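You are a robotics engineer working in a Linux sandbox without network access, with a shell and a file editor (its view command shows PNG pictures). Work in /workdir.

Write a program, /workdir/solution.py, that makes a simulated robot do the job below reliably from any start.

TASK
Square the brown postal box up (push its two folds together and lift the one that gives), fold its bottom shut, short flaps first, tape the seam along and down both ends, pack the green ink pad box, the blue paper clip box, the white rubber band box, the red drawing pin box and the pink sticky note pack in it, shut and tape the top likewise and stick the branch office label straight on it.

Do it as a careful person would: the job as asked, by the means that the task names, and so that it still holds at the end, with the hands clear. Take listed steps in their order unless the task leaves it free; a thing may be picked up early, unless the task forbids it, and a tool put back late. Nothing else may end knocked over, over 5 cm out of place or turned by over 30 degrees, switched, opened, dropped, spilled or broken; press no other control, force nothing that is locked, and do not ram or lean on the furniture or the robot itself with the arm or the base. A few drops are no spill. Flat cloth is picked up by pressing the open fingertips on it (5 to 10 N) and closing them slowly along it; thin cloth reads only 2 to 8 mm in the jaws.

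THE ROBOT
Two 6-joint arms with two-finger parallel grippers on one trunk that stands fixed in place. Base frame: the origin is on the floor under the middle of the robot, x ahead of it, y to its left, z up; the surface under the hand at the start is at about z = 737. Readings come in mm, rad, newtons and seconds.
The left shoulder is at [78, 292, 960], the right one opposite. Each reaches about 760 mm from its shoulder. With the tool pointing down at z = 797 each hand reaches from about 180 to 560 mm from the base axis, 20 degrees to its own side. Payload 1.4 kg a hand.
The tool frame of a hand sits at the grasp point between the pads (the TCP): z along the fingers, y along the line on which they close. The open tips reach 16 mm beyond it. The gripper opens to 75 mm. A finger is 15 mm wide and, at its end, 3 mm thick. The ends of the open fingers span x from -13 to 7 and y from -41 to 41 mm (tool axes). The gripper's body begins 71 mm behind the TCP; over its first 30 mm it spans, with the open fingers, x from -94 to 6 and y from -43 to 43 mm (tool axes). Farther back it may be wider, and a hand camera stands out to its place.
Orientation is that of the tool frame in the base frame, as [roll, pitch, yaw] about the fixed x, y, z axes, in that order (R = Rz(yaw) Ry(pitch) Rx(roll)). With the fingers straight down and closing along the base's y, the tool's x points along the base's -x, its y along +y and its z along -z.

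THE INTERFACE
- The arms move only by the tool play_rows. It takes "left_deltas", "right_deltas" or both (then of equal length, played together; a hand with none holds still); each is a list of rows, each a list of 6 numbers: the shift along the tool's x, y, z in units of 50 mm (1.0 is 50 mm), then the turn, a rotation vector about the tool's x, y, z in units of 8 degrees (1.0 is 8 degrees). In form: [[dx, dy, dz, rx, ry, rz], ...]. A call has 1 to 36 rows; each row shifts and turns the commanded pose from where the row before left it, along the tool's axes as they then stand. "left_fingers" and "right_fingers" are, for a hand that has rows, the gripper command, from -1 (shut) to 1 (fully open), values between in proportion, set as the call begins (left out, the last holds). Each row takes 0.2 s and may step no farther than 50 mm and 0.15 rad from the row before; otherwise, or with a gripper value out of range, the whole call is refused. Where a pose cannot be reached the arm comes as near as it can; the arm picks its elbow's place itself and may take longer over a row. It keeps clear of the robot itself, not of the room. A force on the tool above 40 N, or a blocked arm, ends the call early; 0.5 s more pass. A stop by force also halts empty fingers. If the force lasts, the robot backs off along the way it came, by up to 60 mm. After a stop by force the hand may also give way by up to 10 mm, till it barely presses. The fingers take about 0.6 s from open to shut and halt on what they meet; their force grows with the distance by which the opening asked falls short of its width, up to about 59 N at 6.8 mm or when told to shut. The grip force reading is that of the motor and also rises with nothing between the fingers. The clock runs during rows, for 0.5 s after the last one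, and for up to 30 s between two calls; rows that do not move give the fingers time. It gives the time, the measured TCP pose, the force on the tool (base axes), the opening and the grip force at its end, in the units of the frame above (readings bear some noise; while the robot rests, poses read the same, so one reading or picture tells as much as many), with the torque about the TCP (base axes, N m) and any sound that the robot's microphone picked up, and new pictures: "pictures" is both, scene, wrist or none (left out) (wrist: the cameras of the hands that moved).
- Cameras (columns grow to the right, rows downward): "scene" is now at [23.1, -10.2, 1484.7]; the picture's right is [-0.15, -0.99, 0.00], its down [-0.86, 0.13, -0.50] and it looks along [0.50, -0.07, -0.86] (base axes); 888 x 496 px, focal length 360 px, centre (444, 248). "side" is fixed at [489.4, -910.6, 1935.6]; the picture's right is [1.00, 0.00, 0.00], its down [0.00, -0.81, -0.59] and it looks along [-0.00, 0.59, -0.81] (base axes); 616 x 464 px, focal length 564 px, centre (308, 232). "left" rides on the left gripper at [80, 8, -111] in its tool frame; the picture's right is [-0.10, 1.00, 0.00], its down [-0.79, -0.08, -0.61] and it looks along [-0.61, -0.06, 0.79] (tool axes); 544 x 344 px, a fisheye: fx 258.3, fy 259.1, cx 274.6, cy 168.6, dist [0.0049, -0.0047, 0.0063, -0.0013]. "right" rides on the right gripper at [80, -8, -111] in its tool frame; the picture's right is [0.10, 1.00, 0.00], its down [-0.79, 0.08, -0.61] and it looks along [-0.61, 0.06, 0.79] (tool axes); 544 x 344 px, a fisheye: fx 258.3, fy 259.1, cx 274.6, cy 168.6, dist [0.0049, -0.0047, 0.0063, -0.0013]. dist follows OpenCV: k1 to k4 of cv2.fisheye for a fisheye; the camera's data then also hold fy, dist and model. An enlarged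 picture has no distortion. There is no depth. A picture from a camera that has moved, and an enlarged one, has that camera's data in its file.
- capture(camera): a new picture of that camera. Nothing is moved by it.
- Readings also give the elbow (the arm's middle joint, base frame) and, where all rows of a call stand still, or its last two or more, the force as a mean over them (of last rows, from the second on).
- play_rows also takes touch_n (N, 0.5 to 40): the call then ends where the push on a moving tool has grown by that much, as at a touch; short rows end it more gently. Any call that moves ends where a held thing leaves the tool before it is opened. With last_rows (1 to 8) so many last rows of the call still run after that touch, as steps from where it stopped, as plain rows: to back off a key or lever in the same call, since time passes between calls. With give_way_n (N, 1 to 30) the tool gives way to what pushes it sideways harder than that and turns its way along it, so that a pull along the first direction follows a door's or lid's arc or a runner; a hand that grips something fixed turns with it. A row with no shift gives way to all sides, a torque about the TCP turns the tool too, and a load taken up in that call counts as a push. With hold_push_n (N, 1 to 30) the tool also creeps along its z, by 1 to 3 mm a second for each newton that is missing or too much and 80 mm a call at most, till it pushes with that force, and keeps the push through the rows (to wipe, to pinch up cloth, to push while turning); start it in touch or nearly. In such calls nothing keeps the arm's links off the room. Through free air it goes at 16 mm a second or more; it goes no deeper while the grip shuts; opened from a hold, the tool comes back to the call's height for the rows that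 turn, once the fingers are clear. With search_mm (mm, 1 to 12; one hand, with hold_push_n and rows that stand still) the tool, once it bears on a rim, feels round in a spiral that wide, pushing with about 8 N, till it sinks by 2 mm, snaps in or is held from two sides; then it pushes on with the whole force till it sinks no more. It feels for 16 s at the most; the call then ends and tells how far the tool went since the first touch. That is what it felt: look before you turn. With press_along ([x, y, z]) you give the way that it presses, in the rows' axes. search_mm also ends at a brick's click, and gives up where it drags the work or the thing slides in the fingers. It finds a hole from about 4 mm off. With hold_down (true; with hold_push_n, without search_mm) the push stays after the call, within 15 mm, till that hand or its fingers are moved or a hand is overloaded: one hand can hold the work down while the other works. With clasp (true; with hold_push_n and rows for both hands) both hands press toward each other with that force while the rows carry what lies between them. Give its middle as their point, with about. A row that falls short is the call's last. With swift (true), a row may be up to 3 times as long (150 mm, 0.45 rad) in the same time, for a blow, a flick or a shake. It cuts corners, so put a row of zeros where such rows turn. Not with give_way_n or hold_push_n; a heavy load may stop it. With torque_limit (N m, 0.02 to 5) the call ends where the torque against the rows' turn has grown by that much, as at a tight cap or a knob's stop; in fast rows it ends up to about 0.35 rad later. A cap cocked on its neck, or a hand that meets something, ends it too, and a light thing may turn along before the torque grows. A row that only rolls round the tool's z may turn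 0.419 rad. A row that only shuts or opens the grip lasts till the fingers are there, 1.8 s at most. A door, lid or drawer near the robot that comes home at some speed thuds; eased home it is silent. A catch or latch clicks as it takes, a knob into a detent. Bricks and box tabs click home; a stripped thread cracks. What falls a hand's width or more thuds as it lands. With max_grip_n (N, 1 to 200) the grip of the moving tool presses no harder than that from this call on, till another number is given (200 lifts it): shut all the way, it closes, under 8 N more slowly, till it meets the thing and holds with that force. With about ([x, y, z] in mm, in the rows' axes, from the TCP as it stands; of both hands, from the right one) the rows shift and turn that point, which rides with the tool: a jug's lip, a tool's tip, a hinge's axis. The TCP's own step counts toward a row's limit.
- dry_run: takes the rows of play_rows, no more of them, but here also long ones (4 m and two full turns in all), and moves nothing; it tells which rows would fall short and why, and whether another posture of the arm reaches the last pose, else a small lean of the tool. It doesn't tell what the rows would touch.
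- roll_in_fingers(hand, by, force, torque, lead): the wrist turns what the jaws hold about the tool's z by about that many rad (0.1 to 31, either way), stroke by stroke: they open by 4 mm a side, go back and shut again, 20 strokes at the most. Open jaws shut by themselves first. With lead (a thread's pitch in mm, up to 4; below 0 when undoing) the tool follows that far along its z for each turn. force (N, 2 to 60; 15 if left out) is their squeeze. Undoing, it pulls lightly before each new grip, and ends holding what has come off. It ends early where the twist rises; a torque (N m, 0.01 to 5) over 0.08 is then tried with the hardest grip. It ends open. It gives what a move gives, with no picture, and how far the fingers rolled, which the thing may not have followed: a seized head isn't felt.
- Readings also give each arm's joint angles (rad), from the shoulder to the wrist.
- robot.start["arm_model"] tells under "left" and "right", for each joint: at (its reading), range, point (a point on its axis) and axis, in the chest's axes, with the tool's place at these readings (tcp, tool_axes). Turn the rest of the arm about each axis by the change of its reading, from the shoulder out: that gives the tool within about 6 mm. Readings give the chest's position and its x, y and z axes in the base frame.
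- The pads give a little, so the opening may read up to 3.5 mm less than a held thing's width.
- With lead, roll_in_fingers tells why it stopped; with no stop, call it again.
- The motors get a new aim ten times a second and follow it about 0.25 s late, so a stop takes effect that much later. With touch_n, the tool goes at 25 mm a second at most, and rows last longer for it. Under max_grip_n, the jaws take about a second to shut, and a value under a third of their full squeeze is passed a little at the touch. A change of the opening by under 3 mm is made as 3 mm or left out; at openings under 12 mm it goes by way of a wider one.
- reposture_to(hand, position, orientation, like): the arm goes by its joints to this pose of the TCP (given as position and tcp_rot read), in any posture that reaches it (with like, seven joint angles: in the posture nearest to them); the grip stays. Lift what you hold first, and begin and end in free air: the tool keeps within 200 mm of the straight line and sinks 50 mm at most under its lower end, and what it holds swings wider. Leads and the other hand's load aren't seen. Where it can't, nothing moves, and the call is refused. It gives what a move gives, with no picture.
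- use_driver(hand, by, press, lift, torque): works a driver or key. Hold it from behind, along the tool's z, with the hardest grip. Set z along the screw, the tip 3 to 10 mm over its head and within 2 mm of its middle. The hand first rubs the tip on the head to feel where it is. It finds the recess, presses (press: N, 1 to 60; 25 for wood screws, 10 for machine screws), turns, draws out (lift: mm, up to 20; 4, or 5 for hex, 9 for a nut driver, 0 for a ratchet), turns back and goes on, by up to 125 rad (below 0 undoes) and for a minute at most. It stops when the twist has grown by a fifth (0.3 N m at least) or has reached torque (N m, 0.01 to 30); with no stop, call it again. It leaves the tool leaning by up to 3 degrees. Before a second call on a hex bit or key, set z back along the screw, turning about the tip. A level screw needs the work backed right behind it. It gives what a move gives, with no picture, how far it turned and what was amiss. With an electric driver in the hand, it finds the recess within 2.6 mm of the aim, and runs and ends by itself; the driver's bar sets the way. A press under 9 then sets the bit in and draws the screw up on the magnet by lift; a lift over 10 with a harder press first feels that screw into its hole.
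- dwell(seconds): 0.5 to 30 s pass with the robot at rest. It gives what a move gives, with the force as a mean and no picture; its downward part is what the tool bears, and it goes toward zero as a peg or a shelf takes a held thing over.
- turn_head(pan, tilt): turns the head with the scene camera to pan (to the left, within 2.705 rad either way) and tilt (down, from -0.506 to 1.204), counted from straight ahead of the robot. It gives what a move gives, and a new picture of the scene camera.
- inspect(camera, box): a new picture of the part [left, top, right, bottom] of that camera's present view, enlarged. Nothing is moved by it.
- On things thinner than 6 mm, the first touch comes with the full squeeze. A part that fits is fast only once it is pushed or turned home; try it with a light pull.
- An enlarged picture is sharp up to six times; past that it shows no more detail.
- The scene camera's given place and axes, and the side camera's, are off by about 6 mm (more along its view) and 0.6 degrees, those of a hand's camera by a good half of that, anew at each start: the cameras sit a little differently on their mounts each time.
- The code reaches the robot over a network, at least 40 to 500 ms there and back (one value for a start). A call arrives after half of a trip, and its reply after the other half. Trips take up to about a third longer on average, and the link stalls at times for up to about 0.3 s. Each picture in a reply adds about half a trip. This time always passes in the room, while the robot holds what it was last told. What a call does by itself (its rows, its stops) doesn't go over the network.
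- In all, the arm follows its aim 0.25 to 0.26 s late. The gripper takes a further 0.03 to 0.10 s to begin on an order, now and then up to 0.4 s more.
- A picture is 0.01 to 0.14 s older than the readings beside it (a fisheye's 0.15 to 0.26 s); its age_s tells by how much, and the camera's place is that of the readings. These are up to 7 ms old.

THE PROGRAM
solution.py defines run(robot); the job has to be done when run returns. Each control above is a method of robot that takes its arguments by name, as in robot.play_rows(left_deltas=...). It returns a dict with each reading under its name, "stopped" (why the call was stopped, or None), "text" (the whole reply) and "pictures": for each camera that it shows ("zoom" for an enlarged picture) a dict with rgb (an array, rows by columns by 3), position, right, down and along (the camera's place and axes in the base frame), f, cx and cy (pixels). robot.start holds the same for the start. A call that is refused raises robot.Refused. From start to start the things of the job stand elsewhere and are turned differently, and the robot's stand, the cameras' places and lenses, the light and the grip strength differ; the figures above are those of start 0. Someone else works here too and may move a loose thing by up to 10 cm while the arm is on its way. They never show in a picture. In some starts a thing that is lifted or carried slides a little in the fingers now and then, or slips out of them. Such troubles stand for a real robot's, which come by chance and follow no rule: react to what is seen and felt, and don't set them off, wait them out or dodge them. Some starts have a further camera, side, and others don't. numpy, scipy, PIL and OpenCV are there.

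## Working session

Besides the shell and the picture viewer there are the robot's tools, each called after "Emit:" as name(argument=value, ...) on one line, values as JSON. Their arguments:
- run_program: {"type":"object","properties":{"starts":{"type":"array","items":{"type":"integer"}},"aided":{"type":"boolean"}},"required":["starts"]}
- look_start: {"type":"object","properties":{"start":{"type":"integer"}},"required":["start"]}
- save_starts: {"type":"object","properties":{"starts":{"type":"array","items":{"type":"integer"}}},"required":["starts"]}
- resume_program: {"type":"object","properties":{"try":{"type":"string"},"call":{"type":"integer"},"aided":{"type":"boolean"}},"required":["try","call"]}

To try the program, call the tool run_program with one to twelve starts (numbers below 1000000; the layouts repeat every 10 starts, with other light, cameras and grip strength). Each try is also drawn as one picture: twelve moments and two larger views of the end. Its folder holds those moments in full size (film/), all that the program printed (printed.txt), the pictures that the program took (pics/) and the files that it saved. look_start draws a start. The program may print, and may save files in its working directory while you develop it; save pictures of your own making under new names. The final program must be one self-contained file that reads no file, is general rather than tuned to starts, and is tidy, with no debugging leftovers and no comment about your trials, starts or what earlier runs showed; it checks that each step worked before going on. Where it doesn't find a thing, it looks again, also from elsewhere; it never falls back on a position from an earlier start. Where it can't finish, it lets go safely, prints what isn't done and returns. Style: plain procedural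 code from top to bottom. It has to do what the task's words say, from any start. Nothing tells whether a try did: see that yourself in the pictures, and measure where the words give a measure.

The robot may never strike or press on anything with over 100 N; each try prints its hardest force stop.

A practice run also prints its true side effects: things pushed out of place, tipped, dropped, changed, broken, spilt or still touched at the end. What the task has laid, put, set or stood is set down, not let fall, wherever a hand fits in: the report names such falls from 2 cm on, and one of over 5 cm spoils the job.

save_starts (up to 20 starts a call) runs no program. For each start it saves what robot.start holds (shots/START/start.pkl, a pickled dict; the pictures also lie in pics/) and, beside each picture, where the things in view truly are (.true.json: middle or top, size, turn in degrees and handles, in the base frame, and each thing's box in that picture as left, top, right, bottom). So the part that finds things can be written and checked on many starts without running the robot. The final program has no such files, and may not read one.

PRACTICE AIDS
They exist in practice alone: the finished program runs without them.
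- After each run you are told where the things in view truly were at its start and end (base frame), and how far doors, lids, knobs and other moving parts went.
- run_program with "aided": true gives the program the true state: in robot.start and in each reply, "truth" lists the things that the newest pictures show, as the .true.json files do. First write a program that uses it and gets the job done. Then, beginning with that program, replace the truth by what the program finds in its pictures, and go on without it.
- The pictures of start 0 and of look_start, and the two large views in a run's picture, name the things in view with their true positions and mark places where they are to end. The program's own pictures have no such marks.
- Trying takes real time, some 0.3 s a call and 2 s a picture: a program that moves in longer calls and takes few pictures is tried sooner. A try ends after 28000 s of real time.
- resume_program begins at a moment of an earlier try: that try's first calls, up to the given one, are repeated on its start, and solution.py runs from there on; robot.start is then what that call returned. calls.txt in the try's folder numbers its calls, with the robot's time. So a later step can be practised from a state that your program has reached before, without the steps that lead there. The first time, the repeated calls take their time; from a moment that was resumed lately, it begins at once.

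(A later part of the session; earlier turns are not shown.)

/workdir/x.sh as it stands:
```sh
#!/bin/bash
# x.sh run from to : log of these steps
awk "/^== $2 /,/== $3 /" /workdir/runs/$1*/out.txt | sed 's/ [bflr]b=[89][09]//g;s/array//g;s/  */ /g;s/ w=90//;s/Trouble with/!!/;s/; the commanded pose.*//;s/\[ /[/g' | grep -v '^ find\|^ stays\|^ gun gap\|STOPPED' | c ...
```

```bash
cd /workdir && ls runs/110_start124; cat runs/110_start124/calls.txt | tail -20; cat runs/110_start124/printed.txt | tail; cat runs/110_start124/out.txt | tail; cat src/90_main.py src/00_basics.py
```

```text
calls.txt
exp.txt
film
film.png
job.txt
out.txt
pics
printed.txt
solution.py
1 5.1 s play_rows
2 9.0 s play_rows
3 13.1 s play_rows
4 17.0 s play_rows
5 20.1 s play_rows
6 24.4 s play_rows
7 24.7 s inspect
8 25.0 s inspect
9 29.2 s play_rows
10 34.9 s play_rows
11 38.2 s play_rows
12 42.5 s play_rows
13 45.4 s play_rows
14 50.7 s play_rows
== 0 survey call 0 t 0.0
# ---------------------------------------------------------------- the job

PLATFORM, MAST = (-36, 0, 412, 860, 0, 870), (-10, 0, 90, 90, 0, 1500)


def begin(robot):
    S.robot, S.reply, S.scene_error = robot, robot.start, NO_ERROR
    S.arm = {hand: SimpleNamespace(error=USUAL_ERROR, load=None, gap=gap(hand), heading=np.zeros(6),
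                                   sent=Aim(*read_pose(hand), at=NIL)) for hand in HANDS}
    for hand in HANDS:
        take_over(hand)
    S.view = {camera: view_of(robot.start["pictures"][camera], camera) for camera in HANDS + ("scene",)}
    S.table = 825  # until the table has been seen, keep well above it and short of its far half
    S.solids = {"robot": solids_of([PLATFORM, MAST], np.zeros(4)),
                "card": solids_of([(750, 0, 400, 900, 0, 1020)], np.zeros(4))}
    S.place, S.box_seen, S.heard = {}, None, ""
    S.random, S.squeeze = np.random.default_rng(0), 18


def let_go(kept=LABEL):
    """After a mishap, take the hands off the box, and put back what they still hold unless it is to be kept."""
    for hand in HANDS:
        arm, now = S.arm[hand], shifted(feel(hand, NIL), NIL)
        if arm.load and arm.load.thing is not LABEL and gap(hand) < 10:
            S.place[arm.load.thing.name] = np.r_[now.p[:2], S.table, 0]
            arm.load = None
        way = [opened(now, 0 if arm.load else min(75, gap(hand) + 12))]
        while len(way) < 14 and clearance({hand: cover(hand, joints_for(hand, way[-1:])[0])})[0] < 15:
            steps = [shifted(way[-1], 15 * unit(Z - back * now.R[:, 2])) for back in sorted((0, 0.7, 2), reverse=len(way) < 3)]
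            way.append(easiest((rate({hand: [step]}, S.solids.keys() - {"robot"}, step) for step in steps), enough=2).choice)
        move({hand: way[:1] + list(itertools.takewhile(lambda aim: joints_for(hand, [aim])[1][0] > 0, way[1:]))}, mm=12)
    for hand in HANDS:
        if S.arm[hand].load and S.arm[hand].load.thing is not kept:
            put_back(hand)


def withdraw():
    let_go(kept=None)
    travel({hand: resting(hand) for hand in HANDS})


def stand_up():
    if S.box.lying:
        carry(place_for(azimuth(S.home), (), 90).choice if S.box.lower_flaps else place_for(azimuth(S.home), FOLDING, 90).choice, 90)
    if S.box.lying:
        raise Failed("the box still lies on its side")


def turn_for_taping():
    bring_box(azimuth(S.home) + 55, plan_taping)


def overturn():
    if not S.box.lower_flaps:
        bring_box(azimuth(S.home) + 20, lambda box: plan_overturning(box, box.place))
        carry(place_for(S.box.place[3], (), 180).choice, 180)
    stand_up()
    if not S.box.lower_flaps:
        raise Failed("the box still stands bottom up")


def set_for_packing():
    S.packing = packing_order()
    bring_box(azimuth(S.home), plan_all_packing)


def shutting(end):
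    return [(f"creasing the right {end} flap", crease_short_flap, "right", "left"),
            (f"creasing the left {end} flap", crease_short_flap, "left", "right"),
            (f"folding the near {end} flap", fold_near_flap),
            (f"folding the far {end} flap", fold_far_flap),
            (f"turning the box for taping its {end}", turn_for_taping),
            (f"taping the {end}", tape_seam)]


STEPS = [("looking round", survey),
         ("squaring the box up", square_up),
         ("standing it bottom up", stand_up),
         *shutting("bottom"),
         ("turning the box over", overturn),
         ("setting it for packing", set_for_packing),
         *[(f"packing thing {index + 1} of {len(GOODS)}", pack_next) for index in range(len(GOODS))],
         *shutting("top"),
         ("putting the tape gun back", put_gun_home),
         ("laying the label on", lay_label),
         ("pressing the label down", press_label)]
ATTEMPTS = 6


def recover(name, mishap):
    """Tell of a mishap and get the hands clear."""
    print(f"Trouble with {name}: {mishap}.")
    troubled()  # DEV
    for _ in range(3):
        try:
            return let_go()
        except (Failed, S.robot.Refused) as further:
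            print(f"Trouble with letting go: {further}.")


def carried_out(name, step, *arguments):
    """Try a step until it has worked. Tells whether it did."""
    for _ in range(ATTEMPTS):
        try:
            step(*arguments)
            return True
        except (Failed, S.robot.Refused) as mishap:
            recover(name, mishap)
    return False


def run(robot):
    begin(robot)
    undone, stuck = [], False
    for name, step, *arguments in STEPS:
        if stuck or not carried_out(name, step, *arguments):
            undone.append(name)
            stuck = stuck or step is not put_gun_home
    carried_out("taking the hands away", withdraw)
    print("Not done: " + "; ".join(undone) + "." if undone else "The parcel is packed, taped and labelled.")
"""Squares up a flat postal box, shuts and tapes its bottom, packs it, shuts and tapes its top and labels it.

Lengths are in mm, angles in degrees and forces in N. Places are in the base frame unless told otherwise.
"""
import contextlib
import itertools
import re
from collections import namedtuple
from types import SimpleNamespace

import cv2
import numpy as np
from scipy.spatial.transform import Rotation

S = SimpleNamespace()  # all that is known about the robot and the room during a run


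def trace(name): pass  # DEV
def troubled(): pass  # DEV
class Failed(Exception):
    """A step of the job did not work."""


class Strayed(Failed):
    """An arm has left its path without meeting anything."""


# ---------------------------------------------------------------- geometry

X, Y, Z = np.eye(3)
NIL = np.zeros(3)


def vec(*values):
    return np.array(values, float)


def cos(angle):
    return np.cos(np.radians(angle))


def sin(angle):
    return np.sin(np.radians(angle))


def atan2(y, x):
    return np.degrees(np.arctan2(y, x))


def wrap(angle, period=360):
    return (angle + period / 2) % period - period / 2


def dot(a, b):
    return np.einsum("...i,...i", a, b)


def norm(v):
    return np.sqrt(dot(v, v))


def unit(v):
    return v / (norm(v)[..., None] + 1e-12)


def level(azimuth):
    """The horizontal unit vector with this azimuth."""
    return np.stack([cos(azimuth), sin(azimuth), np.zeros(np.shape(azimuth))], -1)


def azimuth(v):
    return atan2(v[..., 1], v[..., 0])


def turn(axis, angle=1.0):
    """The rotation by angle about a unit axis, or by a rotation vector alone."""
    return Rotation.from_rotvec(np.radians(axis * angle)).as_matrix()


def turn_vector(R):
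    return np.degrees(Rotation.from_matrix(R).as_rotvec())


def axes(z, x):
    """The frame with this z axis whose x axis is as near to x as it can be."""
    z = unit(z)
    x = unit(x - z * (x @ z))
    return np.stack([x, np.cross(z, x), z], -1)


def pointing(heading, dip, roll=0):
    """A tool's axes with the fingers along a heading and dip; the camera is underneath, or rolled toward the left."""
    return turn(Z, heading) @ turn(Y, 90 + dip) @ turn(Z, roll)
```

```bash
cd /workdir && cat src/70_tape.py
```

```text
# ---------------------------------------------------------------- taping

ROLLER = vec(141.5, -50.5, 29)
GUN_BALLS = np.array([(x, -17.7, 29, 20) for x in (-140, -110, -80, -45)] + [(122, -38, 29, 28)]
                     + [(36.5 + x, 8.5 + y, 29, 30) for x in (-20, 20) for y in (-20, 20)])
# The gun lies with its handle toward the robot and can only be taken with the camera over the handle.
# The wrist reaches round both ends of the box only with the camera toward the roller, so the gun is turned first.
WORKING_GRIP = Aim(vec(-52, -17.7, 26), pointing(0, 88, 180), NIL, NIL, 60)
# The steeper a plain grip is, the farther back and up it has to be for the fingers' broad backs to clear the roll.
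PLAIN_GRIPS = [shifted(WORKING_GRIP, vec(-back, 0, up))._replace(R=pointing(0, dip))
               for dip, back, up in ((75, 5, 3), (60, 0, 0), (90, 8, 11), (102, 22, 11))]
GUN_RIMS = np.array([face for centre, radius in ((HUB, 54), (ROLLER, 12)) for z in (5, 53) for face in ring(vec(*centre[:2], z), radius)]
                    + [np.array([(20, -43, 5), (141, -62, 5), (141, -62, 53), (20, -43, 53)])])


def gun_load(grip):
    return Load(GUN, grip, 4.3, (vec(8, -5, 29) - grip.p) @ grip.R, np.c_[(GUN_BALLS[:, :3] - grip.p) @ grip.R, GUN_BALLS[:, 3]])


def rolling(along, height, lean, force=NIL):
    """The gun's roller over the seam, from the middle of the box's top; the handle leans forward."""
    gun = axes(-X, -cos(lean) * Z - sin(lean) * Y)
    return Aim(vec(0, along, height), gun @ WORKING_GRIP.R, force, (ROLLER - WORKING_GRIP.p) @ WORKING_GRIP.R, 0)


ON_END, ON_TOP, TAB = 6.5 * Y, Y - 7 * Z, 57
# The stroke in two halves of three legs each; the soft wrist gets round the corners only without pressing.
FIRST_HALF = [[rolling(-149, 15, 8), rolling(-146, -TAB, 0), rolling(-126, -TAB, 0), rolling(-125.5, -TAB, 0, ON_END), rolling(-125.5, -4, 5, ON_END)],
              [rolling(-126, -2, 5), rolling(-124, 16, 8), rolling(-114, 24, 10), rolling(-98, 20, 10)],
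              [rolling(-96, 12, 10), rolling(-94, 12, 10, ON_TOP), rolling(10, 12, 5, ON_TOP)]]
SECOND_HALF = [[rolling(10, 12, 5, ON_TOP), rolling(100, 12, 30, ON_TOP * Z)],
               [rolling(103, 16, 40), rolling(124, 12, 52), rolling(129, -10, 55), rolling(125.5, -12, 55, -ON_END), rolling(125.5, -TAB, 55, -ON_END)],
               [rolling(130, -TAB, 30, -ON_END), rolling(135, -TAB, 30), rolling(180, 25 - TAB, 25)]]


def plan_taping(box):
    """The gun's stroke; the left hand first holds both flaps shut, then steadies the box from beside the seam."""
    top = box.place + vec(0, 0, middle(box) + 47.3, 0)

    def plan(stroke, rise, holds):
        alone = rate(paths_on(top, {"right": stroke}), ("box", "table", GUN.name), load=gun_load(WORKING_GRIP))
        if alone.ease < -4:
            return alone
        ways = ({"left": [hold] * len(stroke) + [over(hold, rise)] * 2, "right": stroke + stroke[::len(stroke) - 1]} for hold in holds)
        return easiest(rate(paths_on(top, way), ("box", "table", GUN.name), load=gun_load(WORKING_GRIP)) for way in ways)

    first = plan(sum(FIRST_HALF, []), 70, (Aim(vec(0, 78, 4), pointing(heading, dip), -21 * Z, TIP, 75)
                                           for heading, dip in by_preference((-95, -110, -80), (45, 35, 55))))
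    second = plan(sum(SECOND_HALF, []), 40, (Aim(vec(60, along, 4), pointing(heading, dip), -18 * Z, TIP, 0)
                                             for along, heading, dip in by_preference((20, -20), (-150, -130, -170, -115), (35, 45, 25))))
    return Plan(min(first.ease, second.ease), {}, (starts(first.paths), starts(second.paths)))


def gun_room(place, *grips):
    """The room that the gun has at a place, and the hand in these grips on it."""
    balls = spot_on(place, GUN_BALLS[:, :3])
    room = min(room_round(balls, (GUN.name,), GUN_BALLS[:, 3] + 6), within_table(balls[3:]) + 30, 10)
    return min([room] + [plan_gun_grip(grip, place).ease if room > -4 else room - 20 for grip in grips])


def gun_rest():
    """A place near its own at which the gun lies turned for the working grip, out of the box's way."""
    home, grip = S.gun_home, S.arm["right"].load.grip

    def plan(x, y, spin):
        place = home + vec(0, 0, 0, spin)
        place[:3] += spot_on(home, grip.p + vec(x, y, 0)) - spot_on(place, grip.p)
        apart = norm(spot_on(place, GUN_BALLS[:, :3]) - S.home[:3]).min()
        return Plan(gun_room(place, grip, WORKING_GRIP) + apart / 40 - 5, {}, place)
    choices = itertools.product(range(-100, 161, 20), range(-140, 41, 20), range(0, 141, 10))
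    return feasible(easiest(itertools.starmap(plan, choices), np.inf)).choice


def free_place(near):
    """A place for the gun in the hand, as near to this one as the other things now allow."""
    places = [near + vec(x, y, 0, spin) for x, y, spin in by_preference(*[(0, 12, -12, 26, -26)] * 2, (0, 10, -10, 20, -20))]
    return easiest((Plan(gun_room(place, S.arm["right"].load.grip), {}, place) for place in places), enough=-3).choice


def check_feeder():
    """The label's feeder stands next to the gun; see whether it has been moved."""
    last = S.place[LABEL.name]
    place = find(LABEL, [S.view["right"], close_up("scene", last[:3], 240)], last[:3], 130)
    if place is not None:
        note(LABEL, place)


def reach_for(thing, hand, grip, back):
    """Take a hand to where its way to a grip on a thing begins, and see that the thing has stayed where it was."""
    planned = S.place[thing.name]
    for _ in range(2):
        look_for(thing, hand)
        expected = S.place[thing.name]
        if norm(expected - planned) > 20:
            raise Failed(f"the {thing.name} has been moved")
        if joints_for(hand, [aim_on(expected, grip)])[1][0] < -6:
            raise Failed(f"the {thing.name} lies out of this grip's reach")
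        views = look_from({hand: aim_on(expected, shifted(grip, back))})
        place, _, quality = fit(views, lambda _: np.array([thing.faces]), expected, vec(20, 20, 3, 10), 600)
        print("   stays", place - expected, "q %.2f" % quality)  # DEV
        if quality > 0.22 and norm(place - expected) < 7:
            break
    return aim_on(expected, grip)


def take_gun(grip):
    aim = reach_for(GUN, "right", grip, 70 * Z)
    check_feeder()
    if not S.gun_taken:  # if it has been shifted meanwhile, it goes back near both of its places
        shift = S.place[GUN.name] - S.gun_home
        S.gun_home, S.gun_taken = S.place[GUN.name] - shift * 25 / max(norm(shift[:2]), 50), True
    move({"right": [over(aim, 30), aim]}, mm=15)
    settle("right")
    fingers("right", 0, max_grip_n=200)
    print("   gun gap", gap("right"))  # DEV
    if not 16 < gap("right") < 27:
        move({"right": [aim, over(aim)]})
        raise Failed("the fingers missed the tape gun's handle")
    S.arm["right"].load = gun_load(grip)
    del S.solids[GUN.name]


def set_down(hand, place):
    """Lower what a hand holds on to a place just below, and leave it there."""
    thing, grip = S.arm[hand].load[:2]
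    aim = opened(aim_on(place, grip), 0)
    move({hand: [over(aim, 12), aim]}, mm=8)
    S.arm[hand].load = None
    note(thing, place)
    move({hand: [aim, opened(aim, grip.gap)]}, rest=2)
    move({hand: [over(S.arm[hand].aim)]})


def put_back(hand):
    thing, grip = S.arm[hand].load[:2]
    place = free_place(S.place[GUN.name]) if thing is GUN else S.place[thing.name]
    travel({hand: over(opened(aim_on(place, grip), 0), 70)}, pace=0.7)
    set_down(hand, place)


def plan_gun_grip(grip, *places):
    aims = [aim_on(place, grip) for place in places]
    plan = rate({"right": aims + [over(aim) for aim in aims]}, (GUN.name, "table"), grip, NOTHING)
    return plan._replace(ease=min(plan.ease, room_beside(S.solids["robot"][0], plan.paths) - 22))


def turn_gun(place):
    """Lift the gun a little, or over what is in the way, and lay it down at a place near by."""
    start, grip = S.place[GUN.name], S.arm["right"].load.grip
    lift = 15 if min(gun_room(start + (place - start) * share, grip) for share in (0.25, 0.5, 0.75)) > -4 else 95
    move({"right": [over(S.arm["right"].aim, lift)]}, mm=8)
    move({"right": [over(opened(aim_on(place, grip), 0), lift)]}, mm=12, deg=5)
    set_down("right", place)


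def put_gun_home():
    take_gun(easiest((plan_gun_grip(grip, S.place[GUN.name], S.gun_home) for grip in PLAIN_GRIPS + [WORKING_GRIP]), enough=2).choice)
    turn_gun(free_place(S.gun_home))
    look_for(GUN, "right")
    miss = S.place[GUN.name] - S.gun_home
    if norm(miss[:2]) > 45 or abs(wrap(miss[3])) > 26:
        raise Failed("the tape gun is not back in its place")


TAPE_TINT = vec(0.17, -0.3, 0)


def bare_stretches():
    """Look along the seam and down both ends; returns how many of these three stretches are seen to lack tape."""
    top = S.box.place + vec(0, 0, middle(S.box) + 47.3, 0)
    views = look_at({hand: spot_on(top, -80 * SIDE[hand] * Y) for hand in HANDS}, 330, swings={"right": (65, 50, 30, 0)})
    stretches = [(Z, np.arange(-100, 101, 10)[:, None] * Y)] + [(end, 114 * end - np.arange(8, 30, 3)[:, None] * Z) for end in (Y, -Y)]
    bare = 0
    for normal, line in stretches:
        shares = []
        for view in views:
            points = spot_on(top, line[:, None] + vec(0, -45, 45)[:, None] * X)
            pixels = project(view, points)
            facing = unit(view.p - points[:, 0]) @ turn(Z, top[3]) @ normal
            seen = (sample(np.float32(~arm_mask(view)), pixels) > 0.9).all(1) & (facing > 0.25)
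            colour = sample(tints(view), pixels) @ TAPE_TINT / dot(TAPE_TINT, TAPE_TINT)
            if seen.mean() > 0.5:
                shares.append((colour[:, 0] - colour[:, 1:].mean(1) > 0.4)[seen].mean())
                print("   tape", normal.astype(int), "%.1f %.1f" % (shares[-1], np.median(colour[:, 0] - colour[:, 1:].mean(1))), end="")  # DEV
        bare += max(shares, default=1) < 0.8
    return bare


def seat_in_jaws(views, faces, leeway):
    """Fit what the right hand holds, given in the tool's frame. The last four values tell how it has slid and pivoted."""
    tool = feel("right", NIL)

    def held(seats):
        return tool.p + (faces @ turn(Y, -seats[:, 3:])[:, None] + seats[:, None, None, :3]) @ tool.R.T
    return fit(views, held, np.zeros(8), np.r_[np.zeros(4), leeway], 1500)


def reseated(aim, seat, most=20):
    """The aim that takes a held thing to the same place although it has slid and pivoted; the hand turns by most at the most."""
    return aim._replace(R=aim.R @ turn(Y, -np.clip(seat[3], -most, most)), at=turn(Y, seat[3]) @ aim.at + seat[:3])


def line_up():
    """The gun pivots a little in the jaws and the box sways under the left hand; see both, and bend the stroke to them."""
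    expected = S.box.place + vec(0, 0, middle(S.box) - 47.3, 0)
    views = [close_up("scene", spot_on(expected, vec(0, -70, 130)), 170)]
    place = fit(views, carton(False, 90), np.r_[expected, 90 * (WALLS + FLAPS)], np.r_[12, 12, 1, 4, RIGID], 600).values[:4]
    values, _, quality = seat_in_jaws(views, (GUN_RIMS - WORKING_GRIP.p) @ WORKING_GRIP.R, vec(10, 5, 5, 15))
    print("   line up", (place - expected), values[4:], "q %.2f" % quality)  # DEV
    top, seat = place + vec(0, 0, 2 * 47.3, 0), values[4:] * (quality > 0.08)
    return [[[aim_on(top, reseated(aim, seat, 6)) for aim in leg] for leg in half] for half in (FIRST_HALF, SECOND_HALF)]


def roll_along(leg, hold, leeway=26):
    """Lead the roller through these aims against the left hand's hold; returns what was heard."""
    S.heard = ""
    move({"right": leg, "left": resisting(hold, leg, 0.55)}, mm=7, deg=4)
    print("   leg", ((feel("right").p - leg[-1].p) @ turn(Z, S.box.place[3])).round(), S.heard.replace("rip", "r").replace(", ", ""), end="")  # DEV
    if astray("right") > leeway:
        raise Failed("the tape gun's roller has left its way")
    return S.heard


def lay_strip(first, second):
    """Roll one strip up the right end, along the seam and down the left end. Tells whether it was heard to stick all the way."""
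    hold, brace = first["left"], second["left"]
    travel({"right": first["right"], "left": over(hold, 70)}, pace=0.7)
    midway = level(S.box.place[3]) * 38 * (sin(S.box.angles[1]) - sin(S.box.angles[2]))  # between the flaps' edges
    move({"left": [shifted(hold, midway + rise * Z) for rise in (60, 0 if shut(S.box) else 30)] + [hold]}, mm=8)
    (climb, corner, along), second_half = line_up()
    trace("held")  # DEV
    sounds = [roll_along(climb, hold), roll_along(corner, hold, 35)]
    if (corner[-1].p - feel("right").p) @ level(S.box.place[3] + 90) > 14:  # the tape's pull has kept the roller below the edge
        sounds.append(roll_along([over(corner[-2], 10), over(corner[-1], 8)], hold))
    sounds.append(roll_along(along, hold))
    trace("half")  # DEV
    move({"left": [over(hold, 0), over(hold, 40)]})
    travel({"left": over(brace, 30)}, rest=0)
    move({"left": [over(brace, 0), brace]}, mm=10)
    sounds += [roll_along(leg, brace) for leg in second_half]
    trace("taped")  # DEV
    move({"left": [over(brace, 0), over(brace, 40)]})
    first_end, *seam, second_end, _ = sounds
    return first_end.endswith("rip") and "snap" not in "".join(seam) and second_end.startswith("rip")


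def tape_seam():
    if plan_gun_grip(WORKING_GRIP, S.place[GUN.name]).ease < -2:
        take_gun(easiest((plan_gun_grip(grip, S.place[GUN.name]) for grip in PLAIN_GRIPS), enough=2).choice)
        turn_gun(gun_rest())
    look_at_box(vec(0, 8, 8, 0, 0))
    bring_box(azimuth(S.home) + 55, plan_taping, enough=-1)
    halves, before = feasible(plan_taping(S.box)).choice, moved(S.box, S.box.place)
    take_gun(WORKING_GRIP)
    move({"right": [over(S.arm["right"].aim, 90)]}, mm=15)
    whole = lay_strip(*halves)
    note_box(angles=90 * (WALLS + FLAPS))
    travel({"left": resting("left")})
    put_back("right")
    look_at_box(vec(0, 6, 6, 0, 0), others=[before])
    if not whole or not shut(S.box) or bare_stretches():
        raise Failed("the tape does not hold the seam from end to end")
    note_box(angles=90 * (WALLS + FLAPS))
```

```bash
cd /workdir && ./x.sh 110_start125 7 9 260; echo; echo ======; ./x.sh 110_start120 8 9 260;  ./x.sh 110_start120 21 22 260
```

```text
== 7 turn_for_taping call 111 t 347.4
 box [316 75 17 88 52 41 88 92] moved [0 -1 0] q 0.25 114 true [7.1 1.9 1.4] yaw-0.3 w=88 bb=40 fb=52 lb=88 rb=87
 span -1.1 span -3.2 span -3.0 span -3.1119 carried [84.3 -84.4 2.3] yaw+10.9 w=89 bb=40 fb=51 lb=87 rb=86 | l[-1 0 -3]F[4 -6 1] r[-6 3 -1]F[-4 6 1] 
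 box [416 18 28 88 52 41 88 92] moved [3 3 0] q 0.27 122 true [6.1 -1.7 1.4] yaw-0.5 w=89 bb=40 fb=51 lb=87 rb=86
 box [416 17 28 88 52 41 88 92] moved [0 -1 0] q 0.34 125 true [6.3 -1.2 1.4] yaw-0.2 w=89 bb=40 fb=51 lb=87 rb=86
 span -2.3 span -3.8 span -4.6 span -4.2130 carried [59.5 41.5 6.9] yaw+55.9 TILT4 w=89 bb=40 fb=51 lb=87 rb=86 | l[-13 -4 -7]F[2 -9 -2] r[12 0 16]F[-1 6 0] 
 box [440 83 83 88 52 41 88 92] moved [0 0 7] q 0.28 133 true [1.7 -6.4 1.4] yaw-0.4 w=89 bb=40 fb=51 lb=87 rb=86
 box [441 83 83 88 52 41 88 92] moved [0 0 0] q 0.32 135 true [2. -6.1 1.4] yaw-0.3 w=89 bb=40 fb=51 lb=87 rb=86
 span -2.2 span -2.8 span -3.9 span -3.7140 carried [3.1 -7.6 1.4] yaw-9.1 w=89 bb=40 fb=51 lb=87 rb=86 | l[-4 -3 -2]F[-3 -5 2] r[0 2 0]F[2 5 1] 
 box [442 84 74 88 52 41 88 92] moved [2 0 -2] q 0.33 143 true [3.1 -5.6 1.4] yaw-0.3 w=89 bb=40 fb=51 lb=87 rb=86
== 8 tape_seam call 142 t 443.8
 box [442 84 74 88 51 41 88 92] moved [0 0 0] q 0.32 160 true [3. -5.5 1.4] yaw-0.3 w=89 bb=40 fb=51 lb=87 rb=86
 line up [1.4 -3.1 1. -0.1] [-8.4 1. 3.9 3.4] q 0.20
173 held [-0.5 -7.8 1.3] yaw-0.3 w=89 bb=85 | l[-5 4 -3]F[2 -1 -23] roller 10 -143 24 lean 9 tilt 91 gap 21.8
 leg [-4. 0. -16.] r leg [-0. -8. -0.] leg [-32. -117. -25.] r!! taping the bottom: the tape gun's roller has left its way.
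176 in tape_seam lay_strip roll_along
177 trouble [-4.4 -4.6 4.4] yaw-0.5 TILT2 w=89 | l[-11 4 -4]F[4 -1 -25] r[103 -63 -25]F[-10 5 -1] roller -32 -126 -22 lean 22 tilt 93 gap 23.4
 box [333 132 76 88 59 49 88 92] moved [-109 47 2] q 0.05 186 true [16.9 164.5 1.4] yaw+1.0 w=89
 box [302 139 75 88 46 49 88 92] moved [-140 55 1] q 0.10 188 true [16.9 164.5 1.4] yaw+1.0 w=89
 box [282 144 75 88 47 49 88 92] moved [-161 60 1] q 0.24 190 true [3.4 -6.5 1.4] yaw-0.4 w=89
 box [283 145 75 88 47 49 88 92] moved [1 0 0] q 0.24 192 true [2.7 -5.7 1.4] yaw-0.1 w=89
 span -1.9 span -3.0 span -3.8 span -3.8197 carried [-46.2 -192.3 4.5] yaw-8.9 TILT2 w=89 | l[-4 -3 0]F[-3 -6 0] r[3 1 3]F[2 5 -1] 
 box [450 50 66 88 47 49 88 92] moved [3 -2 -3] q 0.22 200 true [3.5 -5.4 1.4] yaw+0.1 w=89
 line up [-0. -0.2 1. 0.2] [-2.4 4.7 4. 9.4] q 0.27
215 held [3.6 -5.6 1.3] yaw+0.2 w=89 | l[-21 8 -5]F[6 -3 -29] roller -2 -145 15 lean 8 tilt 90 gap 21.8
 leg [-3. 4. -12.] leg [-0. 1. -8.] leg [3. -4. 3.] 219 half [3.4 -5.7 1.3] yaw+0.2 w=89 | l[-21 8 -6]F[7 -3 -29] r[5 1 3]F[-1 1 -7] roller 29 1 12 lean 6 tilt 97 gap 21.8
 leg [-1. -4. 1.] leg [1. 1. 3.] leg [2. -2. -2.] 226 taped [4.1 -11.7 1.4] yaw+0.4 w=89 | l[-11 -5 3]F[0 0 -21] roller 22 184 -37 lean 24 tilt 95 gap 21.8
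 box [456 48 66 90 87 89 90 90] moved [6 -2 0] q 0.26 236 true [3.8 -5.7 1.4] yaw+0.0 w=89
!! taping the bottom: the tape does not hold the seam from end to end.
236 in tape_seam
237 trouble [3.8 -5.7 1.4] yaw+0.0 w=89 | 
 box [455 48 66 90 87 89 90 90] moved [0 0 0] q 0.26 241 true [3.8 -5.8 1.4] yaw+0.0 w=89
 line up [1.6 -0.4 1. -0. ] [9.8 4.8 5. 8.5] q 0.25
255 held [4.1 -7.4 1.3] yaw-0.2 w=89 | l[-6 -2 -4]F[0 1 -21] roller 2 -137 17 lean 7 tilt 90 gap 21.8
 leg [-4. 4. -11.] leg [-2. 0. -6.] leg [-5. 6. -10.] 259 half [4.1 -7.4 1.3] yaw-0.2 w=89 | l[-6 -1 -5]F[0 1 -20] r[-7 -2 -10]F[-1 0 -6] roller 19 13 13 lean 4 tilt 95 gap 21.8
 leg [-7. -0. -10.] leg [-16. -64. 58.] !! taping the bottom: the tape gun's roller has left its way.
264 in tape_seam lay_strip roll_along
265 trouble [4. -8.6 1.4] yaw-0.1 w=89 | l[-24 -3 0]F[-1 0 -21] r[52 -40 58]F[-1 -1 -3] roller -4 68 11 lean 66 tilt 98 gap 21.8
 box [458 47 66 90 88 90 90 90] moved [3 -1 0] q 0.24 275 true [3.6 -5.9 1.5] yaw-0.1 w=89
 line up [1.1 -0.5 1. 0.1] [10. 5. 5. 8.7] q 0.22
290 held [3.7 -6.5 1.3] yaw-0.1 w=89 | l[-8 -2 -4]F[0 1 -21] roller 2 -141 16 lean 8 tilt 90 gap 21.8
 leg [-3. 4. -14.] leg [-3. 4. -9.] leg [-6. 6. -10.] 294 half [3.7 -6.5 1.3] yaw-0.1 w=89 | l[-7 -1 -5]F[0 1 -21] r[-8 -3 -10]F[-1 1 -6] roller 19 10 12 lean 5 tilt 95 gap 21.8
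 leg [-8. 1. -10.] leg [-17. -61. 59.] r!! taping the bottom: the tape gun's roller has left its way.
299 in tape_seam lay_strip roll_along
300 trouble [3.9 -7.7 1.4] yaw+0.1 w=89 | l[-27 -4 0]F[-1 1 -21] r[50 -40 59]F[0 0 -3] roller -4 70 12 lean 66 tilt 98 gap 21.8
 box [460 47 66 90 87 89 90 90] moved [2 -1 0] q 0.24 310 true [3.6 -5.7 1.5] yaw+0.1 w=89
 line up [1.2 -0.4 1. 0.1] [10. 5. 5. 8.6] q 0.22
324 held [3.8 -6.7 1.3] yaw-0.0 w=89 | l[-9 -3 -5]F[1 1 -22] roller -2 -138 17 lean 7 tilt 90 gap 21.8
 leg [-4. 4. -14.] leg [-2. 3. -8.] leg [-6. 6. -10.] 328 half [3.8 -6.7 1.3] yaw-0.0 w=89 | l[-8 -2 -5]F[1 1 -21] r[-8 -3 -10]F[-1 0 -6] roller 21 12 13 lean 4 tilt 95 gap 21.8
 leg [-8. 0. -11.] leg [-17. -63. 58.] !! taping the bottom: the tape gun's roller has left its way.
333 in tape_seam lay_strip roll_along
334 trouble [3.8 -8.6 1.4] yaw+0.2 w=89 | l[-25 -3 0]F[-1 0 -21] r[51 -41 58]F[0 0 -3] roller -3 70 12 lean 66 tilt 98 gap 21.8
 box [462 46 67 90 88 90 90 90] moved [2 -1 0] q 0.24 344 true [3.6 -6.2 1.5] yaw+0.2 w=89
 line up [1.2 -0.3 0.9 0.1] [10. 4.7 5. 8.9] q 0.21
358 held [3.8 -7. 1.3] yaw-0.0 w=89 | l[-9 -1 -4]F[1 0 -22] roller 10 -143 21 lean 9 tilt 94 gap 21.8
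 leg [-4. 4. -14.] leg [-2. 4. -9.] leg [-6. 7. -11.] 362 half [3.8 -7. 1.3] yaw-0.0 w=89 | l[-9 -1 -5]F[1 0 -22] r[-9 -2 -11]F[-1 0 -6] roller 31 12 12 lean 5 tilt 98 gap 21.8
 leg [-6. 2. -11.] leg [-17. -62. 57.] !! taping the bottom: the tape gun's roller has left its way.
367 in tape_seam lay_strip roll_along
368 trouble [4.4 -8.1 1.4] yaw+0.2 w=89 | l[-28 -3 0]F[-1 1 -20] r[50 -40 57]F[-1 0 -3] roller 7 69 13 lean 66 tilt 99 gap 21.8
GAVE UP
heard 174:r 176:r 178:snap 267:r 268:snap 299:r 303:snap

======
== 8 tape_seam call 133 t 353.6
 box [437 -45 65 89 52 39 88 87] moved [0 0 0] q 0.32 150 true [-6.3 2.5 1.3] yaw-0.3 w=89 bb=39 fb=52 lb=87 rb=87
!! taping the bottom: stopped in row 30 (right hand): the held thing left the tool
161 in tape_seam lay_strip travel play
162 trouble [-6.2 2.5 1.3] yaw-0.3 w=89 bb=39 fb=52 lb=87 rb=87 | 
!! taping the bottom: the tape gun has been moved.
167 in tape_seam take_gun reach_for
168 trouble [-6.4 2.4 1.3] yaw-0.2 w=89 fb=52 rb=87 | 
!! taping the bottom: the tape gun has been moved.
173 in tape_seam take_gun reach_for
174 trouble [-6.4 2.4 1.3] yaw-0.2 w=89 fb=52 rb=87 | 
!! taping the bottom: the tape gun lies out of this grip's reach.
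178 in tape_seam take_gun reach_for
179 trouble [-6.4 2.4 1.3] yaw-0.2 w=89 fb=52 rb=87 | 
!! taping the bottom: the tape gun lies out of this grip's reach.
183 in tape_seam take_gun reach_for
184 trouble [-6.4 2.4 1.3] yaw-0.2 w=89 fb=52 rb=87 | 
!! taping the bottom: the tape gun lies out of this grip's reach.
188 in tape_seam take_gun reach_for
189 trouble [-6.4 2.4 1.3] yaw-0.2 w=89 fb=52 rb=87 | 
GAVE UP
heard 161:thud
```

```bash
cd /workdir && cat src/20_motion.py src/30_plan.py
```

```text
# ---------------------------------------------------------------- moving and feeling

# What a hand carries and by which grip: its weight and, in the tool's frame, its centre and the balls that cover it.
Load = namedtuple("Load", "thing grip weight centre balls")
NOTHING = Load(None, None, 0, NIL, np.zeros((0, 4)))


def read_pose(hand):
    return vec(*S.reply[hand + "_position"]), Rotation.from_euler("xyz", S.reply[hand + "_tcp_rot"]).as_matrix()


def read_joints(hand):
    return joints_for(hand, [Aim(*read_pose(hand), at=NIL)], NO_ERROR)[0][0]


def gap(hand):
    return S.reply[hand + "_finger_gap"]


def true_joints(hand, effort=0):
    arm, q = S.arm[hand], read_joints(hand)
    return q + arm.error[0] + sag(hand, q, arm.heading, effort + load_torques(hand, posture(hand, q)))


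def take_over(hand):
    """Carry on from where the arm stands, whatever it was meant to do."""
    arm = S.arm[hand]
    arm.q = true_joints(hand)
    now = posture(hand, arm.q)
    arm.aim = Aim(now.p, now.R, at=NIL)


def feel(hand, at=None):
    """Where the tool truly is and with what force it pushes, from the lag of its motors."""
    arm = S.arm[hand]
    at = arm.aim.at if at is None else at
    now = posture(hand, true_joints(hand))
    lag = joints_for(hand, [arm.sent], NO_ERROR)[0][0] - read_joints(hand)
    lag -= 0.8 * FRICTION * arm.heading.clip(-1, 1) + SOFTNESS * load_torques(hand, now)
    levers = torques(now, now.p + now.R @ at, np.eye(3)).T
    rows = np.vstack([levers * (SOFTNESS / FRICTION)[:, None], np.eye(3) / 20])
    force = np.linalg.lstsq(rows, np.r_[lag / FRICTION, NIL], rcond=None)[0]
    now = posture(hand, true_joints(hand, levers @ force))
    return Aim(now.p + now.R @ at, now.R, force, at)


def gone_slack(hand):
    """Whether the motors bear next to nothing although they have been told to push."""
    borne = norm(vec(*S.reply[hand + "_force"]))
    return borne < 5 and min(norm(S.arm[hand].aim.force), norm(feel(hand).force)) > borne + 9


def blend(a, b, count):
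    """Even steps from the aim a to the aim b."""
    swing = turn_vector(a.R.T @ b.R)
    return [Aim(a.p + (b.p - a.p) * s, a.R @ turn(swing, s), a.force + (b.force - a.force) * s, a.at + (b.at - a.at) * s, b.gap)
            for s in np.arange(1, count + 1) / count]


def step_count(a, b, mm, deg):
    shift = norm(b.p - a.p - a.R @ (b.at - a.at))
    return int(np.ceil(max(shift / mm, norm(turn_vector(a.R.T @ b.R)) / deg, norm(b.force - a.force) / 4, 1e-6)))


def commands(hand, aims):
    """The poses to ask for so that the soft arm truly follows the aims and pushes as they say."""
    arm = S.arm[hand]
    q = joints_for(hand, aims)[0]
    headings = []
    for step in np.diff(q, axis=0, prepend=[arm.q]):
        arm.heading = arm.heading + (np.sign(step) - arm.heading) * np.minimum(1, abs(step) / 0.4)
        headings.append(arm.heading)
    arm.q, arm.aim = q[-1], aims[-1]
    poses = posture(hand, q)
    effort = torques(poses, np.array([a.p for a in aims]), np.array([a.force for a in aims])) + load_torques(hand, poses)
    q = q - arm.error[0] - sag(hand, q, headings, effort) + FRICTION * headings + SOFTNESS * effort
    poses = posture(hand, np.clip(q, JOINT_MIN + 1.5, JOINT_MAX - 1.5), NO_ERROR)
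    return [Aim(p, R, at=NIL) for p, R in zip(poses.p, poses.R)]


def play(paths, **options):
    """Send one aim a row for each hand in paths; the fingers are set as the first row begins."""
    rows, sources = {hand: [] for hand in paths}, []
    for index, goals in enumerate(zip(*[commands(hand, aims) for hand, aims in paths.items()])):
        count = max(step_count(S.arm[hand].sent, goal, 49, 8.4) for hand, goal in zip(paths, goals))
        sources += [index] * count
        for hand, goal in zip(paths, goals):
            for pose in blend(S.arm[hand].sent, goal, count):
                last, S.arm[hand].sent = S.arm[hand].sent, pose
                rows[hand].append(np.r_[(pose.p - last.p) @ last.R / 50, turn_vector(last.R.T @ pose.R) / 8].tolist())
    for hand, aims in paths.items():
        if aims[-1].gap is not None:
            S.arm[hand].gap = aims[-1].gap
            options[hand + "_fingers"] = float(aims[-1].gap / 37.5 - 1)
    for first in range(0, len(sources), 36):
        S.reply = S.robot.play_rows(**{hand + "_deltas": rows[hand][first:first + 36] for hand in rows}, **options)
        S.heard += str(S.reply.get("heard") or "")
        stopped, meant = S.reply["stopped"], {hand: S.arm[hand].aim for hand in HANDS}
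        lost = [hand for hand in HANDS if stopped or hand + " hand out of reach" in S.reply["text"] or gone_slack(hand)]
        for hand in lost:
            S.arm[hand].sent = Aim(*read_pose(hand), at=NIL)
            if not (stopped and hand in paths):  # a stop resets the commanded pose by itself
                with contextlib.suppress(S.robot.Refused):
                    S.reply = S.robot.reposture_to(hand=hand, position=S.reply[hand + "_position"], orientation=S.reply[hand + "_tcp_rot"])
            take_over(hand)
        slip = re.search(r"row (\d+) \((\w+) hand\): the held thing left", stopped or "")
        if slip and not S.arm[slip[2]].load:  # a flap has merely come loose between the jaws
            whole = {hand: paths.get(hand, [meant[hand]] * (sources[-1] + 1)) for hand in HANDS}
            return play(part(whole, sources[min(first + int(slip[1]), len(sources)) - 1]), **options)
        if lost:
            raise Failed(stopped) if stopped else Strayed("an arm did not follow its aim")


def move(paths, mm=25, deg=6, rest=1, **options):
    """Go straight through lists of aims, one for each hand; the hands pass their n-th aims together."""
    last, calls = {hand: S.arm[hand].aim for hand in paths}, []
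    for index in range(max(map(len, paths.values()))):
        goals = {hand: aims[min(index, len(aims) - 1)] for hand, aims in paths.items()}
        count = max(step_count(last[hand], goals[hand], mm, deg) for hand in paths)
        if not calls or any(goals[hand].gap != last[hand].gap for hand in paths):
            calls.append({hand: [] for hand in paths})
        for hand in paths:
            calls[-1][hand] += blend(last[hand], goals[hand], count)
        last = goals
    for call in calls:
        play({hand: aims + aims[-1:] * rest for hand, aims in call.items()}, **options)


def fingers(hand, opening, rows=3, **options):
    play({hand: [opened(S.arm[hand].aim, opening)] * rows}, **options)


def settle(*hands, within=1.2):
    """Nudge joints that friction has left short, till the free tools are where they are meant to be."""
    for _ in range(3):
        astray = []
        for hand in hands:
            arm, q = S.arm[hand], true_joints(hand)
            if norm(posture(hand, q).p - posture(hand, arm.q).p) > within:
                short = arm.q - q
                lead = np.sign(short) * np.maximum(np.sign(short) * (arm.heading + short / FRICTION), 0.7)
                arm.heading = np.where(abs(short) > 0.07, np.clip(lead, -2.5, 2.5), arm.heading)
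                astray.append(hand)
        if not astray:
            return
        play({hand: [S.arm[hand].aim] * 2 for hand in astray})
# ---------------------------------------------------------------- keeping clear of things

Solid = namedtuple("Solid", "centre R half")
# Balls (x, y, z, radius) that cover the gripper's body and camera, and one finger from its pad outward.
HAND_BALLS = np.array([(x, y, -86, 27) for x in (-16, -72) for y in (-21, 21)]
                      + [(-44, 0, -122, 34), (10, 0, -126, 15), (38, 0, -126, 15), (64, 0, -126, 15), (89, 0, -123, 24)], float)
FINGER_BALLS = np.array([(3, 2, 12, 4.5), (-9, 2, 12, 4.5), (-2, 4, -8, 9), (-22, 4, -8, 8), (-4, 6, -32, 11), (-24, 6, -32, 11),
                         (-44, 5, -32, 9), (-6, 8, -58, 13), (-36, 8, -58, 13), (-68, 6, -58, 11)])


def cover(hand, q, gaps=None, load=None):
    """Balls that cover the arm, from its foot out to its load: their centres for each row of q, and their radii."""
    poses, load = posture(hand, q), load or S.arm[hand].load
    line = poses.pivots - 190 * Z * (np.arange(6) == 0)[:, None]
    centres, radii = [], []
    for joint, (count, radius) in enumerate(((3, 52), (4, 48), (5, 40), (2, 36))):
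        along = np.arange(1, count + 1)[:, None] / count
        centres.append(line[:, joint, None] * (1 - along) + line[:, joint + 1, None] * along)
        radii += [radius] * count
    half_gaps = np.array([S.arm[hand].gap if gap is None else gap for gap in gaps or [None]])[:, None, None] / 2
    for balls, side in [(HAND_BALLS, 0), (FINGER_BALLS, 1), (FINGER_BALLS * vec(1, -1, 1, 1), -1)] + ([(load.balls, 0)] if load else []):
        centres.append(poses.p[:, None] + (balls[:, :3] + side * half_gaps * Y) @ poses.R.transpose(0, 2, 1))
        radii += list(balls[:, 3])
    return np.concatenate(centres, 1), np.array(radii)


def distance(solid, points):
    beyond = abs((points - solid.centre) @ solid.R) - solid.half
    return norm(np.maximum(beyond, 0)) + np.minimum(np.maximum(np.maximum(beyond[..., 0], beyond[..., 1]), beyond[..., 2]), 0)


def room_round(points, ignored, radii=0):
    """The least room between balls and the things in the room."""
    centre, R, half = map(np.array, zip(*[solid for name in S.solids if name not in ignored for solid in S.solids[name]]))
    gaps = distance(Solid(centre[:, None], R, half[:, None]), points.reshape(-1, 3)).min(0)
    return (gaps.reshape(points.shape[:-1]) - radii).min(-1)


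def between(a, a_radii, b, b_radii):
    """The room between two sets of balls, row by row."""
    squares = dot(a, a)[:, :, None] + dot(b, b)[:, None] - 2 * a @ b.transpose(0, 2, 1)
    return (np.sqrt(abs(squares)) - a_radii[:, None] - b_radii).min((1, 2))


def clearance(covers, touching=(), moving=HANDS):
    """The least room around the moving arms for each row of their covers."""
    padded = [(centres, radii + np.where(radii > 35, 20, 7.5)) for centres, radii in covers.values()]  # most round the arms' links
    room = [between(*padded[0], *padded[1])] if len(covers) == 2 else []
    for hand in covers.keys() & moving:
        centres, radii = covers[hand]
        room.append(between(centres[:, :10], radii[:10], centres[:, 14:], radii[14:]))
        room.append(norm((centres[:, 13] - SHOULDER[hand])[:, :2]) - 70)  # right over the shoulder, the arm would swing round
        centres, radii = centres[:, 4:], radii[4:]
        room.append(room_round(centres, touching, radii))
        room.append((centres[..., 2] - radii).min(1) - S.table + 12 * ("table" in touching))
    return np.min(np.broadcast_arrays(*room), 0)


def room_beside(solid, paths):
    """The least room between a solid and an empty hand and its arm on their path."""
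    (hand, aims), = paths.items()
    centres, radii = cover(hand, joints_for(hand, aims)[0], [aim.gap for aim in aims], NOTHING)
    return (distance(solid, centres) - radii)[:, 4:].min()


# Lists of aims by hand, and how easily the arms follow them: the least of their spare range (degrees) and room (mm).
Plan = namedtuple("Plan", "ease paths choice", defaults=(None,))


def rate(paths, touching=(), choice=None, load=None):
    """The plan for these paths; load is what the right hand will carry by then."""
    covers, spare = {}, np.inf
    for hand, aims in paths.items():
        q, margin = joints_for(hand, aims)
        if margin.min() < -15:
            return Plan(margin.min(), paths, choice)
        asked = q + SOFTNESS * torques(posture(hand, q), np.array([aim.p for aim in aims]), np.array([aim.force for aim in aims]))
        spare = min(spare, margin.min(), (asked - JOINT_MIN).min() + 4, (JOINT_MAX - asked).min() + 4)
        if abs(asked - q).max() > 5:  # the robot refuses a pose that lies in its own body, even if the arm never gets there
            centres, radii = cover(hand, asked, load=NOTHING)
            spare = min(spare, (distance(S.solids["robot"][0], centres) - radii)[:, 4:].min())
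        covers[hand] = cover(hand, q, [aim.gap for aim in aims], load if hand == "right" else None)
    return Plan(min(spare, clearance(covers, touching).min()), paths, choice)


def easiest(plans, enough=10):
    """The first of the plans that is easy enough, else the easiest one."""
    best = Plan(-np.inf, {})
    for plan in plans:
        best = plan if plan.ease > best.ease else best
        if best.ease >= enough:
            break
    return best


def both(plan_for):
    """One plan out of those for either hand."""
    left, right = map(plan_for, HANDS)
    return Plan(min(left.ease, right.ease), {**left.paths, **right.paths}, right.choice)


def feasible(plan):
    print("   ease", repr(plan.ease) if hasattr(plan.ease, "why") else "%.0f" % plan.ease) if plan.ease < 5 else None  # DEV
    if plan.ease < -4:
        raise Failed("the arms have no room or reach for the next move")
    return plan


def part(paths, first, end=None):
    return {hand: aims[first:end] for hand, aims in paths.items()}


def starts(paths):
    return {hand: aims[0] for hand, aims in paths.items()}


def by_preference(*ranges):
    """All combinations of the values, those with early values first."""
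    picks = sorted(itertools.product(*[range(len(values)) for values in ranges]), key=lambda pick: sum(i * i for i in pick))
    return [tuple(values[i] for values, i in zip(ranges, pick)) for pick in picks]


PACE = vec(4.5, 5, 6, 7, 7, 8)  # how far each joint goes in one row of a free move


def free_way(goals, pace, berth):
    """The hands' aims, row by row, on their way through free air to their goals, round whatever is in the way."""
    start = np.array([S.arm[hand].q for hand in HANDS])
    end = np.array([joints_for(hand, [goals[hand]])[0][0] if hand in goals else S.arm[hand].q for hand in HANDS])
    moving = np.array([[hand in goals] for hand in HANDS])

    def rows_of(stops):
        legs = [np.linspace(a, b, int(np.ceil((abs(b - a) / PACE).max() / pace)) + 1)[1:] for a, b in zip(stops, stops[1:])]
        return np.concatenate([[stops[0]]] + legs)

    def shortfall(rows):
        rows = np.insert(rows, np.arange(1, len(rows)), (rows[1:] + rows[:-1]) / 2, 0)
        room = clearance({hand: cover(hand, rows[:, i], [goals.get(hand, S.arm[hand].aim).gap]) for i, hand in enumerate(HANDS)}, moving=goals)
        ramp = 2.0 * np.arange(len(rows)) - 2
        return (np.minimum(berth, np.minimum(room[0] + ramp, room[-1] + ramp[::-1])) - room).max()

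    random, routes = S.random, [[start, end]]
    for spread in np.linspace(3, 35, 500):
        shares = np.sort(random.uniform(-0.2, 1.2, (2, 2, 1)), 0).clip(0, 1)[:random.integers(1, 3)]
        detours = start + (end - start) * shares + moving * spread * (random.normal(size=(len(shares), 2, 6)) * 0.6 - vec(0, 0.7, 0.3, 0, 0, 0))
        routes.append([start, *np.where(moving, np.clip(detours, JOINT_MIN + 8, JOINT_MAX - 8), start), end])
    best, least = None, np.inf
    for rows in sorted(map(rows_of, routes), key=len):
        value = shortfall(rows)
        if value < least:
            best, least = rows, value
        if value <= 0:
            break
    if least > 15:
        raise Failed("there is no free way for the arms")
    poses = {hand: posture(hand, best[1:-1, HANDS.index(hand)]) for hand in goals}
    return {hand: [Aim(p, R, at=NIL) for p, R in zip(poses[hand].p, poses[hand].R)] + [goals[hand]] for hand in goals}


def travel(goals, rest=1, pace=1.0, **options):
    """Take the hands through free air to their goals."""
    for berth in (22, 45, 70):
        with contextlib.suppress(Strayed):
            return play({hand: aims + aims[-1:] * rest for hand, aims in free_way(goals, pace, berth).items()}, **options)
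    raise Failed("the arms did not get through")
```

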